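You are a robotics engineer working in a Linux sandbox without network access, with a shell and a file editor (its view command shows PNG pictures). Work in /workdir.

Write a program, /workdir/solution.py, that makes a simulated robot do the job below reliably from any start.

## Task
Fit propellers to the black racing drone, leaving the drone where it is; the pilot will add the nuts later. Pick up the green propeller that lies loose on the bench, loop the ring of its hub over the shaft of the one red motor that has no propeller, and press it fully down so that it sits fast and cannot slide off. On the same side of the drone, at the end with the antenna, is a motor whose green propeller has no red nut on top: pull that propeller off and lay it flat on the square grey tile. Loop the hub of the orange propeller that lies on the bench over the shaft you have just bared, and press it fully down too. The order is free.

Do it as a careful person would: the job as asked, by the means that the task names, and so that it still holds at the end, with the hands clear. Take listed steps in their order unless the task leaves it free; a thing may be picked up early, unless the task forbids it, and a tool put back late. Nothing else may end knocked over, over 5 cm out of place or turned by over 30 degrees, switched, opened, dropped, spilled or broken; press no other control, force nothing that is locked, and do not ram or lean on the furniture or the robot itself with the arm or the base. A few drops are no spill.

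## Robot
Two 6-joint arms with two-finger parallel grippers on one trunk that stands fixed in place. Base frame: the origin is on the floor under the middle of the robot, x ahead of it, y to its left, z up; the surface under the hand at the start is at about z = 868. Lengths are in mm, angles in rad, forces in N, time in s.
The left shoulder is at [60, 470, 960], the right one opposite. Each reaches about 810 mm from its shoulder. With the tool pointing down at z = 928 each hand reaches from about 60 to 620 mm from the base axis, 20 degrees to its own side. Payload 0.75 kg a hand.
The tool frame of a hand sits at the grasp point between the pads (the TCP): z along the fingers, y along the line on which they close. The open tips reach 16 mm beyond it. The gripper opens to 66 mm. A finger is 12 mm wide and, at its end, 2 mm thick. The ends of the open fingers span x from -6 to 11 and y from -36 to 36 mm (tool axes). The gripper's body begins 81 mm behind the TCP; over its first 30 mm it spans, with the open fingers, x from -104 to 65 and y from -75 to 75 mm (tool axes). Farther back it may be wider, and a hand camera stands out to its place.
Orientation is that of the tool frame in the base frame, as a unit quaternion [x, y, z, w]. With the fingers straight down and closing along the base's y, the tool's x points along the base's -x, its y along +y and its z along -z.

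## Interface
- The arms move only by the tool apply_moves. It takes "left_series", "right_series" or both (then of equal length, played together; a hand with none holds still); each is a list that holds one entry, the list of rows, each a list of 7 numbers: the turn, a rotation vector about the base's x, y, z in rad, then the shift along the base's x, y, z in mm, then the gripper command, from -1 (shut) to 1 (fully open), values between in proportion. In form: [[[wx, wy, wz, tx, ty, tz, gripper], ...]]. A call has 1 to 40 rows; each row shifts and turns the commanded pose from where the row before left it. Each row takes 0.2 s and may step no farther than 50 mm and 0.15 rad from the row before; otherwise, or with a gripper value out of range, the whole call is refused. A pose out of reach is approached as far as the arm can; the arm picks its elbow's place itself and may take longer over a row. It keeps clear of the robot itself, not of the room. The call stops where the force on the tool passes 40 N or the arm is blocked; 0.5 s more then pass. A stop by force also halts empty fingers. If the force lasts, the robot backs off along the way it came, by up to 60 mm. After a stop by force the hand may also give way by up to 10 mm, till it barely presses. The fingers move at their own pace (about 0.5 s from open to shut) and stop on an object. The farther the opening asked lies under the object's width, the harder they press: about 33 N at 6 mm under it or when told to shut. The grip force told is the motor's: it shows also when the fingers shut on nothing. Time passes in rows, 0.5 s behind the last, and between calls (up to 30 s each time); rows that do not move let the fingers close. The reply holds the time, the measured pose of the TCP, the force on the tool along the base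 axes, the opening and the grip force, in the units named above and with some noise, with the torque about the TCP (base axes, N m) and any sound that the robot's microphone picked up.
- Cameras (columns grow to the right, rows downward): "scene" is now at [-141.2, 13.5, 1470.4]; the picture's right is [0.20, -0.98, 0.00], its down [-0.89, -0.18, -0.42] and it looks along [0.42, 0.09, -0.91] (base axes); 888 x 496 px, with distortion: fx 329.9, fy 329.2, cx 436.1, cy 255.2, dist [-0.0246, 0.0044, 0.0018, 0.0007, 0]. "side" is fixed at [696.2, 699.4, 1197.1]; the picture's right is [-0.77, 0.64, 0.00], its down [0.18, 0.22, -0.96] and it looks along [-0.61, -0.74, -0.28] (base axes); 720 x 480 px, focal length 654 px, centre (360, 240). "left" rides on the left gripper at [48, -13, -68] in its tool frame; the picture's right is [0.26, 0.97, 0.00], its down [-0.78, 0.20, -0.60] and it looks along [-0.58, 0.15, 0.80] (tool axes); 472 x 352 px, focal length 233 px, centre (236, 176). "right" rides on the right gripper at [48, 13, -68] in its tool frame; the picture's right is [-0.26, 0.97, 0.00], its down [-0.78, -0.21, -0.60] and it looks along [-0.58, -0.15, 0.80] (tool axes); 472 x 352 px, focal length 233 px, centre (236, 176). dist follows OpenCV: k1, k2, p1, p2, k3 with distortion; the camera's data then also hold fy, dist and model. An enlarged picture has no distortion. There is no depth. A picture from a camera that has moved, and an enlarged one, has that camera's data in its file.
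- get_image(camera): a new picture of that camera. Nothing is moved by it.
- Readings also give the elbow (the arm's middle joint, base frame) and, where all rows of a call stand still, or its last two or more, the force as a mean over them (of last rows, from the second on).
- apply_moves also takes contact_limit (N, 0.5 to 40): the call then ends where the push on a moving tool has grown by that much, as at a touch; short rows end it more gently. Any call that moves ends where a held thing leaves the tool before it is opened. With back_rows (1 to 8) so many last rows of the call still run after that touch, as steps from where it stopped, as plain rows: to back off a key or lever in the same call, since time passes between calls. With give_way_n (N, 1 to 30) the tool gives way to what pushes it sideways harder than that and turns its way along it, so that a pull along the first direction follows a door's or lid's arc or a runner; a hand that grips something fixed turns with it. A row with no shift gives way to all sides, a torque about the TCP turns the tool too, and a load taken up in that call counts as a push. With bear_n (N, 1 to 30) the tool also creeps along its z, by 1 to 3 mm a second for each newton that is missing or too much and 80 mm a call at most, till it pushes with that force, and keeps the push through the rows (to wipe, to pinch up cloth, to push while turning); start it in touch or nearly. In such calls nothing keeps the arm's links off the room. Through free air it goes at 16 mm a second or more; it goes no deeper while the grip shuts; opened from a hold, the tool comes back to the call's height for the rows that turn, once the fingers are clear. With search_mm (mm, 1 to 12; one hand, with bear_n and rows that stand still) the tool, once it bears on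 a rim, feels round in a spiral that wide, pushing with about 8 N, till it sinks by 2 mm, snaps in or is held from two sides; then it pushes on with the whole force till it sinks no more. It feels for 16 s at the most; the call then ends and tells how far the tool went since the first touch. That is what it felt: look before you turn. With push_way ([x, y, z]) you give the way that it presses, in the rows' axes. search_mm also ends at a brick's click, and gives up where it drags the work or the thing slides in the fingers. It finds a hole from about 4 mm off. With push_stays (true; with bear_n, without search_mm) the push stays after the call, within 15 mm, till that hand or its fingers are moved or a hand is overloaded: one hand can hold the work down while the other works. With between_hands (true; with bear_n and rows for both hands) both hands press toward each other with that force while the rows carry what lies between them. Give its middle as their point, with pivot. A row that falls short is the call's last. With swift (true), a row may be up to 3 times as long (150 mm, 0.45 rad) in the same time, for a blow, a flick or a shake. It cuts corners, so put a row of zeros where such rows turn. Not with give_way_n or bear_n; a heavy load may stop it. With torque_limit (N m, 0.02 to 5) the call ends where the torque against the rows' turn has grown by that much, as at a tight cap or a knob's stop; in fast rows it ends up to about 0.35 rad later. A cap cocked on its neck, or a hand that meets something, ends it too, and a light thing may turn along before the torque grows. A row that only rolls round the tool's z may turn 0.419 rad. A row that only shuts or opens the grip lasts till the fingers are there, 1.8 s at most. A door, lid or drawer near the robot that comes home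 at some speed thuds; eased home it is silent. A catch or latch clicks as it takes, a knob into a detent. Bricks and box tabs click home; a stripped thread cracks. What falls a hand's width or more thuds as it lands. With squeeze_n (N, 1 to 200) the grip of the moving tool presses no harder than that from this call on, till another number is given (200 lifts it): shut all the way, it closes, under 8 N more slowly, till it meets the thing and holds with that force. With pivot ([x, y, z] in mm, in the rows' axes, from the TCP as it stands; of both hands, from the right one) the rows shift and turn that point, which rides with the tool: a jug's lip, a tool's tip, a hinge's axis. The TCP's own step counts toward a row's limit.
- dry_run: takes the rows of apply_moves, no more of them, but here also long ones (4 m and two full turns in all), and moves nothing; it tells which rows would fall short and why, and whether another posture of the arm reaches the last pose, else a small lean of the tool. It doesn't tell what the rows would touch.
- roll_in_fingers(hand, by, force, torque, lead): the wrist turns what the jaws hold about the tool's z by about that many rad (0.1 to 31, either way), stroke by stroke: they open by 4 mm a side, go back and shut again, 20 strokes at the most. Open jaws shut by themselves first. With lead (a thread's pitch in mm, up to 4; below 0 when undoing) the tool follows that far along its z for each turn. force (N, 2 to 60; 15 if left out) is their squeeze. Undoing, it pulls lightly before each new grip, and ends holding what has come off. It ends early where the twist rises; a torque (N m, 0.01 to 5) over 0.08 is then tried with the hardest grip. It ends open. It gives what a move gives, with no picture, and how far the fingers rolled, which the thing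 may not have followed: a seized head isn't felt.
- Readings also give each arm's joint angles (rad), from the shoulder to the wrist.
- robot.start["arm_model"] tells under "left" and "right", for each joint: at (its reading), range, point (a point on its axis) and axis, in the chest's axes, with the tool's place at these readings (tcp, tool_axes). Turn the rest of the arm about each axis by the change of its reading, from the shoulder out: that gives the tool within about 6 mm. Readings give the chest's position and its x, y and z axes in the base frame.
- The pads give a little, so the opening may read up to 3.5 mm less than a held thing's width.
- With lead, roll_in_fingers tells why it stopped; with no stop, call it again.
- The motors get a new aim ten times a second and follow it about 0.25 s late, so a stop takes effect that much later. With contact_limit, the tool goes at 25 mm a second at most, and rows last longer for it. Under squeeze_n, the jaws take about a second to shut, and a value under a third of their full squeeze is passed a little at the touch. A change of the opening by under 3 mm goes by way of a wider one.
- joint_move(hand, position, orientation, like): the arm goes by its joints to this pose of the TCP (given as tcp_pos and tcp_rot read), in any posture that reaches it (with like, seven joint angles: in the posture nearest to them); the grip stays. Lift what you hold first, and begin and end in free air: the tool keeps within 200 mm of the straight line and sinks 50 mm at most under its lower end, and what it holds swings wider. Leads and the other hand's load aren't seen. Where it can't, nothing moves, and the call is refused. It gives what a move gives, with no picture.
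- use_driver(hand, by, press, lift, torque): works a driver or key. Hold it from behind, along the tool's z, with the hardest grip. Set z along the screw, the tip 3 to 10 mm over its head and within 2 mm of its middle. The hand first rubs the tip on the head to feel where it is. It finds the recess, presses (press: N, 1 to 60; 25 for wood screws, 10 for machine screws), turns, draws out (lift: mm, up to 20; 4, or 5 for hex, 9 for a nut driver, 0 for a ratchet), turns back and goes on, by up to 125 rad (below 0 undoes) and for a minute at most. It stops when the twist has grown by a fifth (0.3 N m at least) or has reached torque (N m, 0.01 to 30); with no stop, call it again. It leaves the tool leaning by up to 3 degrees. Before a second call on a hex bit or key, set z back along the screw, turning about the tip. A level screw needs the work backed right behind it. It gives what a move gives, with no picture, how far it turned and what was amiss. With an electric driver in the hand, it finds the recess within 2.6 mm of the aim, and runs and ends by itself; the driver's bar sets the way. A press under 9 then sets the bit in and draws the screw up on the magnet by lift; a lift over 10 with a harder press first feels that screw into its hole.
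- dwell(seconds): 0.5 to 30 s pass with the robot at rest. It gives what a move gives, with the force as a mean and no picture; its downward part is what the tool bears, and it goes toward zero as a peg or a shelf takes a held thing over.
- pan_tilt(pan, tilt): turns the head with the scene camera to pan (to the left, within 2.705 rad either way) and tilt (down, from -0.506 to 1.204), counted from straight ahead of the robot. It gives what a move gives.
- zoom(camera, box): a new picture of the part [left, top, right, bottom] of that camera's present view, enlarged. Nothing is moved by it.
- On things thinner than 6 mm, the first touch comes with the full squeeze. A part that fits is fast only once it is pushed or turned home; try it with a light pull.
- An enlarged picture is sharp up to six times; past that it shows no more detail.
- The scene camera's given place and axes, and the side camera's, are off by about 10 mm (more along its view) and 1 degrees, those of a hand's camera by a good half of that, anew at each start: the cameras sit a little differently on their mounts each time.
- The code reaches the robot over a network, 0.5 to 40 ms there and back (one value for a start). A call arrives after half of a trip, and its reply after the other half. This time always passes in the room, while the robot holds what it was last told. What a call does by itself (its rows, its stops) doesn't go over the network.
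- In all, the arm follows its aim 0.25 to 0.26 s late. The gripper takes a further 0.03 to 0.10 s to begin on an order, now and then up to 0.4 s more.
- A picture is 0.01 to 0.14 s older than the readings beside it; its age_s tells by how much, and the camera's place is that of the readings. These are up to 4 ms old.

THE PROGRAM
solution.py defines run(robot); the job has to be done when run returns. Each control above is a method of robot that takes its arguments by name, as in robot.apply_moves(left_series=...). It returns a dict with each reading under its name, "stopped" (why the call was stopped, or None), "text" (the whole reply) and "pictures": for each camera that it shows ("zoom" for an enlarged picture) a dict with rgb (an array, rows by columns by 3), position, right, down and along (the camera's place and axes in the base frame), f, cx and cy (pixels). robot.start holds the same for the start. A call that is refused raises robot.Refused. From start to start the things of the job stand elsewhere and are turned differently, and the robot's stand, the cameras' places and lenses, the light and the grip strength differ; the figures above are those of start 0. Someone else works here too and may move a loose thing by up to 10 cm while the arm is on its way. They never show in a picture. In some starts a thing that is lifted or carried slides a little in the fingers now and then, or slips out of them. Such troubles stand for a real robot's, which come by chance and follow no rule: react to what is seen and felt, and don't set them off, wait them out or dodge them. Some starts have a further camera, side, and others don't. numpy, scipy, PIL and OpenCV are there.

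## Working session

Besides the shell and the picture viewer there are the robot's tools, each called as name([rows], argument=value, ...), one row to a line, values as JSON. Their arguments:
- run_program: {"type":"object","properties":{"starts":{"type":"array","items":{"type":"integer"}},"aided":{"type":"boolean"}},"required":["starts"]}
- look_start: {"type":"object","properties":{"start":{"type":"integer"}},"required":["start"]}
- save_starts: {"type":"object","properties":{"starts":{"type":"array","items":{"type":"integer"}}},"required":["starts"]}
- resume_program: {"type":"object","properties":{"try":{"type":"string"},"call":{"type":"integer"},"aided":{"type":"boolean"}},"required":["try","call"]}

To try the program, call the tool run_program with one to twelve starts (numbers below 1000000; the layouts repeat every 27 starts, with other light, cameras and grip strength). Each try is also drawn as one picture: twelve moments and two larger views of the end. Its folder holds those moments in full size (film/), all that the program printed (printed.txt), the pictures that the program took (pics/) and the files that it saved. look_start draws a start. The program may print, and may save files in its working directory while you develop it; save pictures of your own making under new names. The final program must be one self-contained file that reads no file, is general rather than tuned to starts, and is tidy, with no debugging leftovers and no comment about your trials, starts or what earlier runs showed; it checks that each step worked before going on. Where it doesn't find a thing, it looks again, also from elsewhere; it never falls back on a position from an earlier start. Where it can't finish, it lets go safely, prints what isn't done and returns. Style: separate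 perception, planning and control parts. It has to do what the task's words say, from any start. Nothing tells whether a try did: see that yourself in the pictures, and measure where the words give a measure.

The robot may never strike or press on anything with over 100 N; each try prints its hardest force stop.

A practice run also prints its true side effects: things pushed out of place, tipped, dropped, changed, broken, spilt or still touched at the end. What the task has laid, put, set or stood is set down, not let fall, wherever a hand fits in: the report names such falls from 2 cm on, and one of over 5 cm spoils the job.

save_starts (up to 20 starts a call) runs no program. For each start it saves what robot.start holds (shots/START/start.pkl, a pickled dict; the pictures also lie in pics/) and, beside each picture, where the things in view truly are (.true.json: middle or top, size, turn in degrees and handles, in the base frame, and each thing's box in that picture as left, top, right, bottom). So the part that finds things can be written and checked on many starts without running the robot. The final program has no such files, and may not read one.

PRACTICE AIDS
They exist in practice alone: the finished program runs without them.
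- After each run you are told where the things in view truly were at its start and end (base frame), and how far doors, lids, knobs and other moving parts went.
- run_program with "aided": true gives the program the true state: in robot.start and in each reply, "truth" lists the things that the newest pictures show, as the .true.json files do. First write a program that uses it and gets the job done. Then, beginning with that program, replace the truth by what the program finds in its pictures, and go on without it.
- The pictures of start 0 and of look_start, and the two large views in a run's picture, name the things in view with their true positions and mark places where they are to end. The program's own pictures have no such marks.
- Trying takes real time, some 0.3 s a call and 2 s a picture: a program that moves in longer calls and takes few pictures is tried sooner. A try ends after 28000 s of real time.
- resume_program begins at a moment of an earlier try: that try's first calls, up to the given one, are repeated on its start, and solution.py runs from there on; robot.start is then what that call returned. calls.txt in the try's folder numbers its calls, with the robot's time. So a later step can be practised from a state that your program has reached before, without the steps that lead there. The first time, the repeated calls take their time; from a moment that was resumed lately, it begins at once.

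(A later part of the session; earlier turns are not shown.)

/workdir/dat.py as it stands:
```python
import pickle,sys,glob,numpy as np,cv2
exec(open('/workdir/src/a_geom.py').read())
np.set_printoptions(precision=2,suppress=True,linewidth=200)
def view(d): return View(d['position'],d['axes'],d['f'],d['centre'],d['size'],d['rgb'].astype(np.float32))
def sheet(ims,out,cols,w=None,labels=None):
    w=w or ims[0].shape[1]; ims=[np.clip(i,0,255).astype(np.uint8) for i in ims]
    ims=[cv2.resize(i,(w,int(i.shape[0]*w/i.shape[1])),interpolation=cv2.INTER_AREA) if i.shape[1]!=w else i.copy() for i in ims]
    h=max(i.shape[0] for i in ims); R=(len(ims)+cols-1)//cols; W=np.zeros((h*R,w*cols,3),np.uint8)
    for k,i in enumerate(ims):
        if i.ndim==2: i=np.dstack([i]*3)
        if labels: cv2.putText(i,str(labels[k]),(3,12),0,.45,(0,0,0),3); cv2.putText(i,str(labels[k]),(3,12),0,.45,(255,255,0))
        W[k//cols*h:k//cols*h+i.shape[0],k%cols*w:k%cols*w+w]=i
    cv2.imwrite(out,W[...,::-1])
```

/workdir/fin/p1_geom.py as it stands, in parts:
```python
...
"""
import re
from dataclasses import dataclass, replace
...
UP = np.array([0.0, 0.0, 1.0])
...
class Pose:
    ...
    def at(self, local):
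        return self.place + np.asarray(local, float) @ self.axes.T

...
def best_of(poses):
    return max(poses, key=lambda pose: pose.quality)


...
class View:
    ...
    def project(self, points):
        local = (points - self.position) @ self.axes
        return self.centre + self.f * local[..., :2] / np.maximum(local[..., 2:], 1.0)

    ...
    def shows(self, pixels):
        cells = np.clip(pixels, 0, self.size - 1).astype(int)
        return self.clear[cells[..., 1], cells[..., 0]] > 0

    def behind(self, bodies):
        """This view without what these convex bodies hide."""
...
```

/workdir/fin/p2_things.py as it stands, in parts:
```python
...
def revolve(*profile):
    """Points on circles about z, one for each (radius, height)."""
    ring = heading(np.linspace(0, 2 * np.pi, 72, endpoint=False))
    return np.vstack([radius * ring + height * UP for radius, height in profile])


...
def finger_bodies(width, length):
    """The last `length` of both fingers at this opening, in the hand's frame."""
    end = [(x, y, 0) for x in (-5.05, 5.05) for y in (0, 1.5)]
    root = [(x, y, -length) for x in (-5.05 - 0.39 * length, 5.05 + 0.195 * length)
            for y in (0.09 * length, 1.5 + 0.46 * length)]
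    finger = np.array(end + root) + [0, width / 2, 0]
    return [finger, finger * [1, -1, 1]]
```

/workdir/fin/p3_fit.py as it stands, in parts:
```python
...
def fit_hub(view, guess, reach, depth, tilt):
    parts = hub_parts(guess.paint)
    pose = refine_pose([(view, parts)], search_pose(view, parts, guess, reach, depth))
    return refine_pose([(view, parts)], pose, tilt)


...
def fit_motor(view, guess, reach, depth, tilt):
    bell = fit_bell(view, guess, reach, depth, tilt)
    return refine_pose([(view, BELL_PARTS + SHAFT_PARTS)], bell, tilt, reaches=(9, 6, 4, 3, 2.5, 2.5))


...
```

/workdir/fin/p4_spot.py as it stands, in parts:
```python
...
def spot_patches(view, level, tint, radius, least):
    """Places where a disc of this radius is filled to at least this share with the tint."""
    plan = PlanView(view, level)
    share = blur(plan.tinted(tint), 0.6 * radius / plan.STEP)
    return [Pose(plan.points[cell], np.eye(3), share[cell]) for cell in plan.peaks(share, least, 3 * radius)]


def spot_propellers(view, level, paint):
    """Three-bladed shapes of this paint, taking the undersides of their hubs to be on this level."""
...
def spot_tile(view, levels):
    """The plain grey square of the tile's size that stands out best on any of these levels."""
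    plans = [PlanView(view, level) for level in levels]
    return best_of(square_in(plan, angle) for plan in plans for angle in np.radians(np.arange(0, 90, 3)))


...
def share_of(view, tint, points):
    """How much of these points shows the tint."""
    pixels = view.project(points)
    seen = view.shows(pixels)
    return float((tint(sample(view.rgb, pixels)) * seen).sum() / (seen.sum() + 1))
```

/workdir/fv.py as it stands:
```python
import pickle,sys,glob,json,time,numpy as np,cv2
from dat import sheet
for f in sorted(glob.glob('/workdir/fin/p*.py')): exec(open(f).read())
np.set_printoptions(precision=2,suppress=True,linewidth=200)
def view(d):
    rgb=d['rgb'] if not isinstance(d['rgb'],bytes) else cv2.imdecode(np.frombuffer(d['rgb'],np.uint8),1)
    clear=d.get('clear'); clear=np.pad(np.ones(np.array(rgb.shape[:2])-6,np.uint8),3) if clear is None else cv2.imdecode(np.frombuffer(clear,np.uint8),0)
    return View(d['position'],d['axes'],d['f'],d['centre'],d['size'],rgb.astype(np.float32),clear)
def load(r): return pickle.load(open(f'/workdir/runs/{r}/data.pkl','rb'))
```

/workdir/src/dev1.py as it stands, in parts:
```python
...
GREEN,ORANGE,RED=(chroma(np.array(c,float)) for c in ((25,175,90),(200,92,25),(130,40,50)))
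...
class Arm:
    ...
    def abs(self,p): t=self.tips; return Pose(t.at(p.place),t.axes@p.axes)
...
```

View /workdir/v/a.jpg

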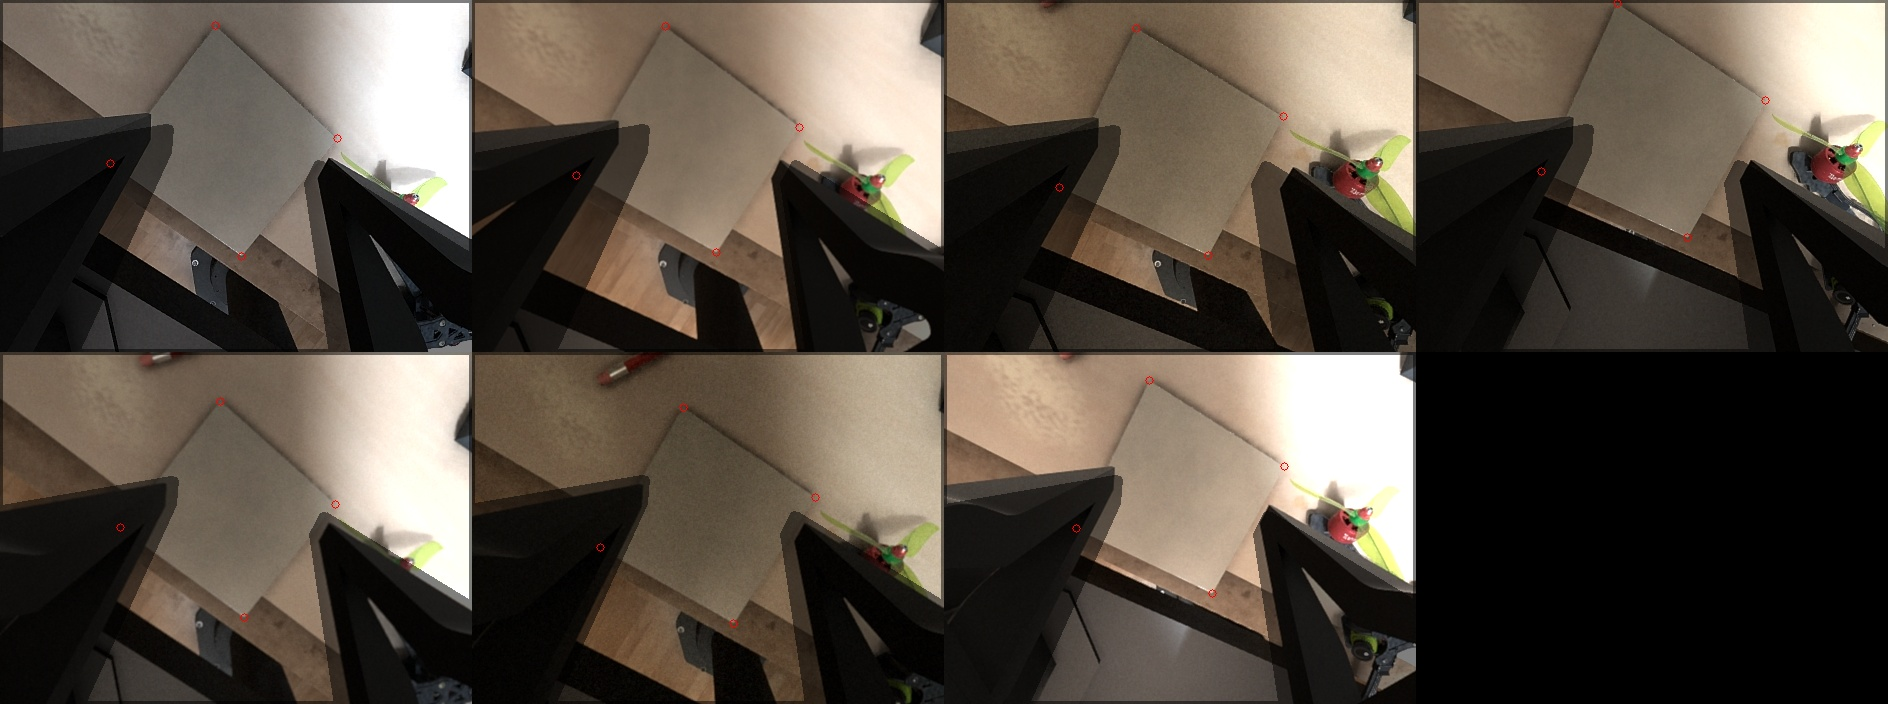

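```bash
cd /workdir; cat > fin/p5_survey.py <<'EOF'


# ======================================================================
# Perception: telling the things of the job apart
# ======================================================================

def apart(a, b):
    """The level distance between two poses."""
    return np.linalg.norm((a.place - b.place)[:2])


def nearest(poses, guess, within):
    return min((pose for pose in poses if apart(pose, guess) < within), key=lambda pose: apart(pose, guess),
               default=None)


def distinct(poses):
    """These poses without the poorer sightings of the same thing."""
    kept = []
    for pose in sorted(poses, key=lambda pose: -pose.quality):
        if nearest(kept, pose, 25) is None:
            kept.append(pose)
    return kept


def propellers_in(view, paint, mounted):
    """The propellers in this view that are on a motor, or else those that are not."""
    level = RIM_LEVEL + SEAT[2] if mounted else BENCH
    around_hub = revolve((9, 0), (11, -3), (13, 0), (13, -6))
    return [propeller for propeller in spot_propellers(view, level, paint)
            if (share_of(view, redness, propeller.at(around_hub)) > 0.08) == mounted]


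def bare_motors_in(view):
    """Red patches of a motor's size on the motors' level that have no propeller on them."""
    hub_top = revolve((3.5, 8), (5.5, 8), (12, 6), (20, 6))
    motors = [replace(patch, place=patch.place + 5 * UP) for patch in spot_patches(view, RIM_LEVEL - 5, redness, 13, 0.2)]
    return [motor for motor in motors
            if max(share_of(view, paint.tint, motor.at(hub_top)) for paint in (GREEN, ORANGE)) < 0.2]


def nutless_share(view, propeller):
    """How much of the hub's top is in sight, which a nut would cover."""
    hub = fit_hub(view, propeller, 8, 15, 0.0)
    return hub.quality * share_of(view, deep_greenness, hub.at(revolve((3.6, HUB_HEIGHT), (5.4, HUB_HEIGHT))))


@dataclass
class Drone:
    front: Pose             # the motor that has no propeller at first
    rear: Pose              # the motor whose propeller has no nut
    antenna: np.ndarray


def find_drone(views, zoom):
    """The two motors of the job and the antenna, or None; `zoom` gives a close view of a place."""
    propellers = distinct(found for view in views for found in propellers_in(view, GREEN, mounted=True))
    motors = distinct(found for view in views for found in bare_motors_in(view))
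    antennas = [found for view in views for found in spot_patches(view, ANTENNA_LEVEL, deep_greenness, 12, 0.35)]
    pairs = []
    for motor, propeller in itertools.product(motors, propellers):
        antenna = nearest(antennas, propeller, MOTOR_SPACING + 25)
        if abs(apart(motor, propeller) - MOTOR_SPACING) < 25 and antenna:
            bare = fit_motor(zoom(motor.place), motor, 10, 15, 0.0).quality
            nutless = nutless_share(zoom(propeller.place), propeller)
            if bare > 0.3 and nutless > 0.3:
                rear = Pose(propeller.place - SEAT, np.eye(3))
                pairs.append((bare * nutless, Drone(motor, rear, antenna.place)))
    return max(pairs, key=lambda pair: pair[0])[1] if pairs else None


def find_tile(views):
    tile = best_of(spot_tile(view, [BENCH + TILE_THICKNESS]) for view in views)
    return tile if tile.quality > 0.6 else None
EOF
sed -i 's/^import re$/import itertools\nimport re/' fin/p1_geom.py
cat > t9.py <<'EOF'
from fv import *
f=lambda L:' '.join('(%.0f,%.0f,%.0f %.2f)'%(*p.place,p.quality) for p in L)
for s in range(5,13):
    D=load(f'022_start{s}'); views=[view(D[k]) for k in ('1_overL','2_overR')]
    Z=[view(D[k]) for k in D if k[0] in '34567']
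    def zoom(p):
        z=min(Z,key=lambda v:np.linalg.norm(v.project(p)-v.size/2)); return z if z.shows(z.project(p)) else views[0]
    P=distinct(x for v in views for x in propellers_in(v,GREEN,True)); M=distinct(x for v in views for x in bare_motors_in(v))
    ah=revolve((9, 0), (11, -3), (13, 0), (13, -6))
    print(s,'red under',[round(share_of(views[1],redness,p.at(ah)),2) for p in spot_propellers(views[1],897,GREEN)+spot_propellers(views[1],868,ORANGE)],'nutless',[round(nutless_share(zoom(p.place),p),2) for p in P],'bare',[(tuple(m.place[:2].astype(int).tolist()),round(fit_motor(zoom(m.place),m,10,15,0).quality,2)) for m in M if any(abs(apart(m,p)-165)<25 for p in P)])
    d=find_drone(views,zoom); print('   ',f([d.front,d.rear]),d.antenna,'loose',f(distinct(x for v in views for x in propellers_in(v,GREEN,False))),f(distinct(x for v in views for x in propellers_in(v,ORANGE,False))))
    if '9_rprop' in D:
        k='9_rprop'; v=view(D[k]); v=v.behind([Pose(D[k]['tcp']+D[k]['tool']@FINGERTIPS,D[k]['tool']).at(b) for b in finger_bodies(D[k]['width']-8,75)])
        print('    hand',f(propellers_in(v,GREEN,False)),'M',f(propellers_in(v,GREEN,True)),'O',f(propellers_in(v,ORANGE,False)))
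EOF
python t9.py
```

```text
5 red under [0.0, 0.22, 0.0] nutless [np.float64(0.54), np.float64(0.08)] bare [((240, 147), np.float64(0.77)), ((404, 297), np.float64(0.32)), ((508, 107), np.float64(0.13))]
    (241,148,896 0.65) (363,28,896 0.00) [471.69  84.51 972.  ] loose (358,-124,868 0.80) (412,-228,868 0.46)
    hand (350,-119,868 0.83) M  O (408,-221,868 0.46)
6 red under [0.0, 0.29, 0.24, 0.0] nutless [np.float64(0.52), np.float64(0.08)] bare [((433, 251), np.float64(0.28)), ((269, 99), np.float64(0.71)), ((534, 56), np.float64(0.12))]
    (270,99,896 0.70) (390,-18,896 0.00) [495.08  37.07 972.  ] loose (385,-168,868 0.80) (437,-268,868 0.63)
    hand (398,-168,868 0.83) M  O (448,-276,868 0.78)
7 red under [0.0, 0.23, 0.0] nutless [np.float64(0.53), np.float64(0.07)] bare [((394, 264), np.float64(0.41)), ((228, 104), np.float64(0.72)), ((510, 66), np.float64(0.13))]
    (229,104,896 0.67) (357,-14,896 0.00) [466.66  47.67 972.  ] loose (358,-166,868 0.80) (416,-268,868 0.78)
    hand (337,-188,868 0.82) M  O (397,-288,868 0.65)
8 red under [0.29, 0.0, 0.34, 0.0] nutless [np.float64(0.52), np.float64(0.04)] bare [((340, 253), np.float64(0.39)), ((176, 99), np.float64(0.77)), ((446, 58), np.float64(0.15))]
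    (176,99,896 0.62) (300,-20,896 0.00) [409.67  40.63 972.  ] loose (299,-172,868 0.77) (355,-274,868 0.63)
    hand (304,-175,868 0.83) M (304,-20,897 0.36) O (366,-279,868 0.72)
9 red under [0.0, 0.23, 0.31, 0.0] nutless [np.float64(0.52), np.float64(0.09)] bare [((243, 145), np.float64(0.8)), ((403, 297), np.float64(0.25)), ((513, 108), np.float64(0.15))]
    (243,146,896 0.70) (368,28,896 0.00) [474.   85.8 972. ] loose (366,-126,868 0.80) (423,-230,868 0.69)
    hand (355,-127,868 0.84) M  O (411,-229,868 0.62)
10 red under [0.0, 0.25, 0.29, 0.0] nutless [np.float64(0.52), np.float64(0.07)] bare [((441, 240), np.float64(0.3)), ((278, 90), np.float64(0.82)), ((544, 48), np.float64(0.14))]
    (278,90,896 0.65) (401,-27,896 0.00) [506.11  30.53 972.  ] loose (399,-176,868 0.80) (455,-276,868 0.56)
    hand (398,-181,868 0.83) M  O (456,-283,868 0.78)
11 red under [0.0, 0.29, 0.0] nutless [np.float64(0.51), np.float64(0.08)] bare [((402, 240), np.float64(0.39)), ((236, 86), np.float64(0.82)), ((512, 42), np.float64(0.22))]
    (236,87,896 0.63) (362,-34,896 0.00) [473.72  26.28 972.  ] loose (359,-190,868 0.80) (417,-294,868 0.58)
12 red under [0.3, 0.0, 0.0] nutless [np.float64(0.52), np.float64(0.07)] bare [((317, 239), np.float64(0.33)), ((159, 93), np.float64(0.73)), ((416, 50), np.float64(0.1))]
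    (160,94,896 0.64) (278,-22,896 0.00) [380.59  32.85 972.  ] loose (274,-168,868 0.76) (326,-268,868 0.77)
    hand (294,-174,868 0.84) M (294,-25,897 0.56) O (352,-274,868 0.85)
```

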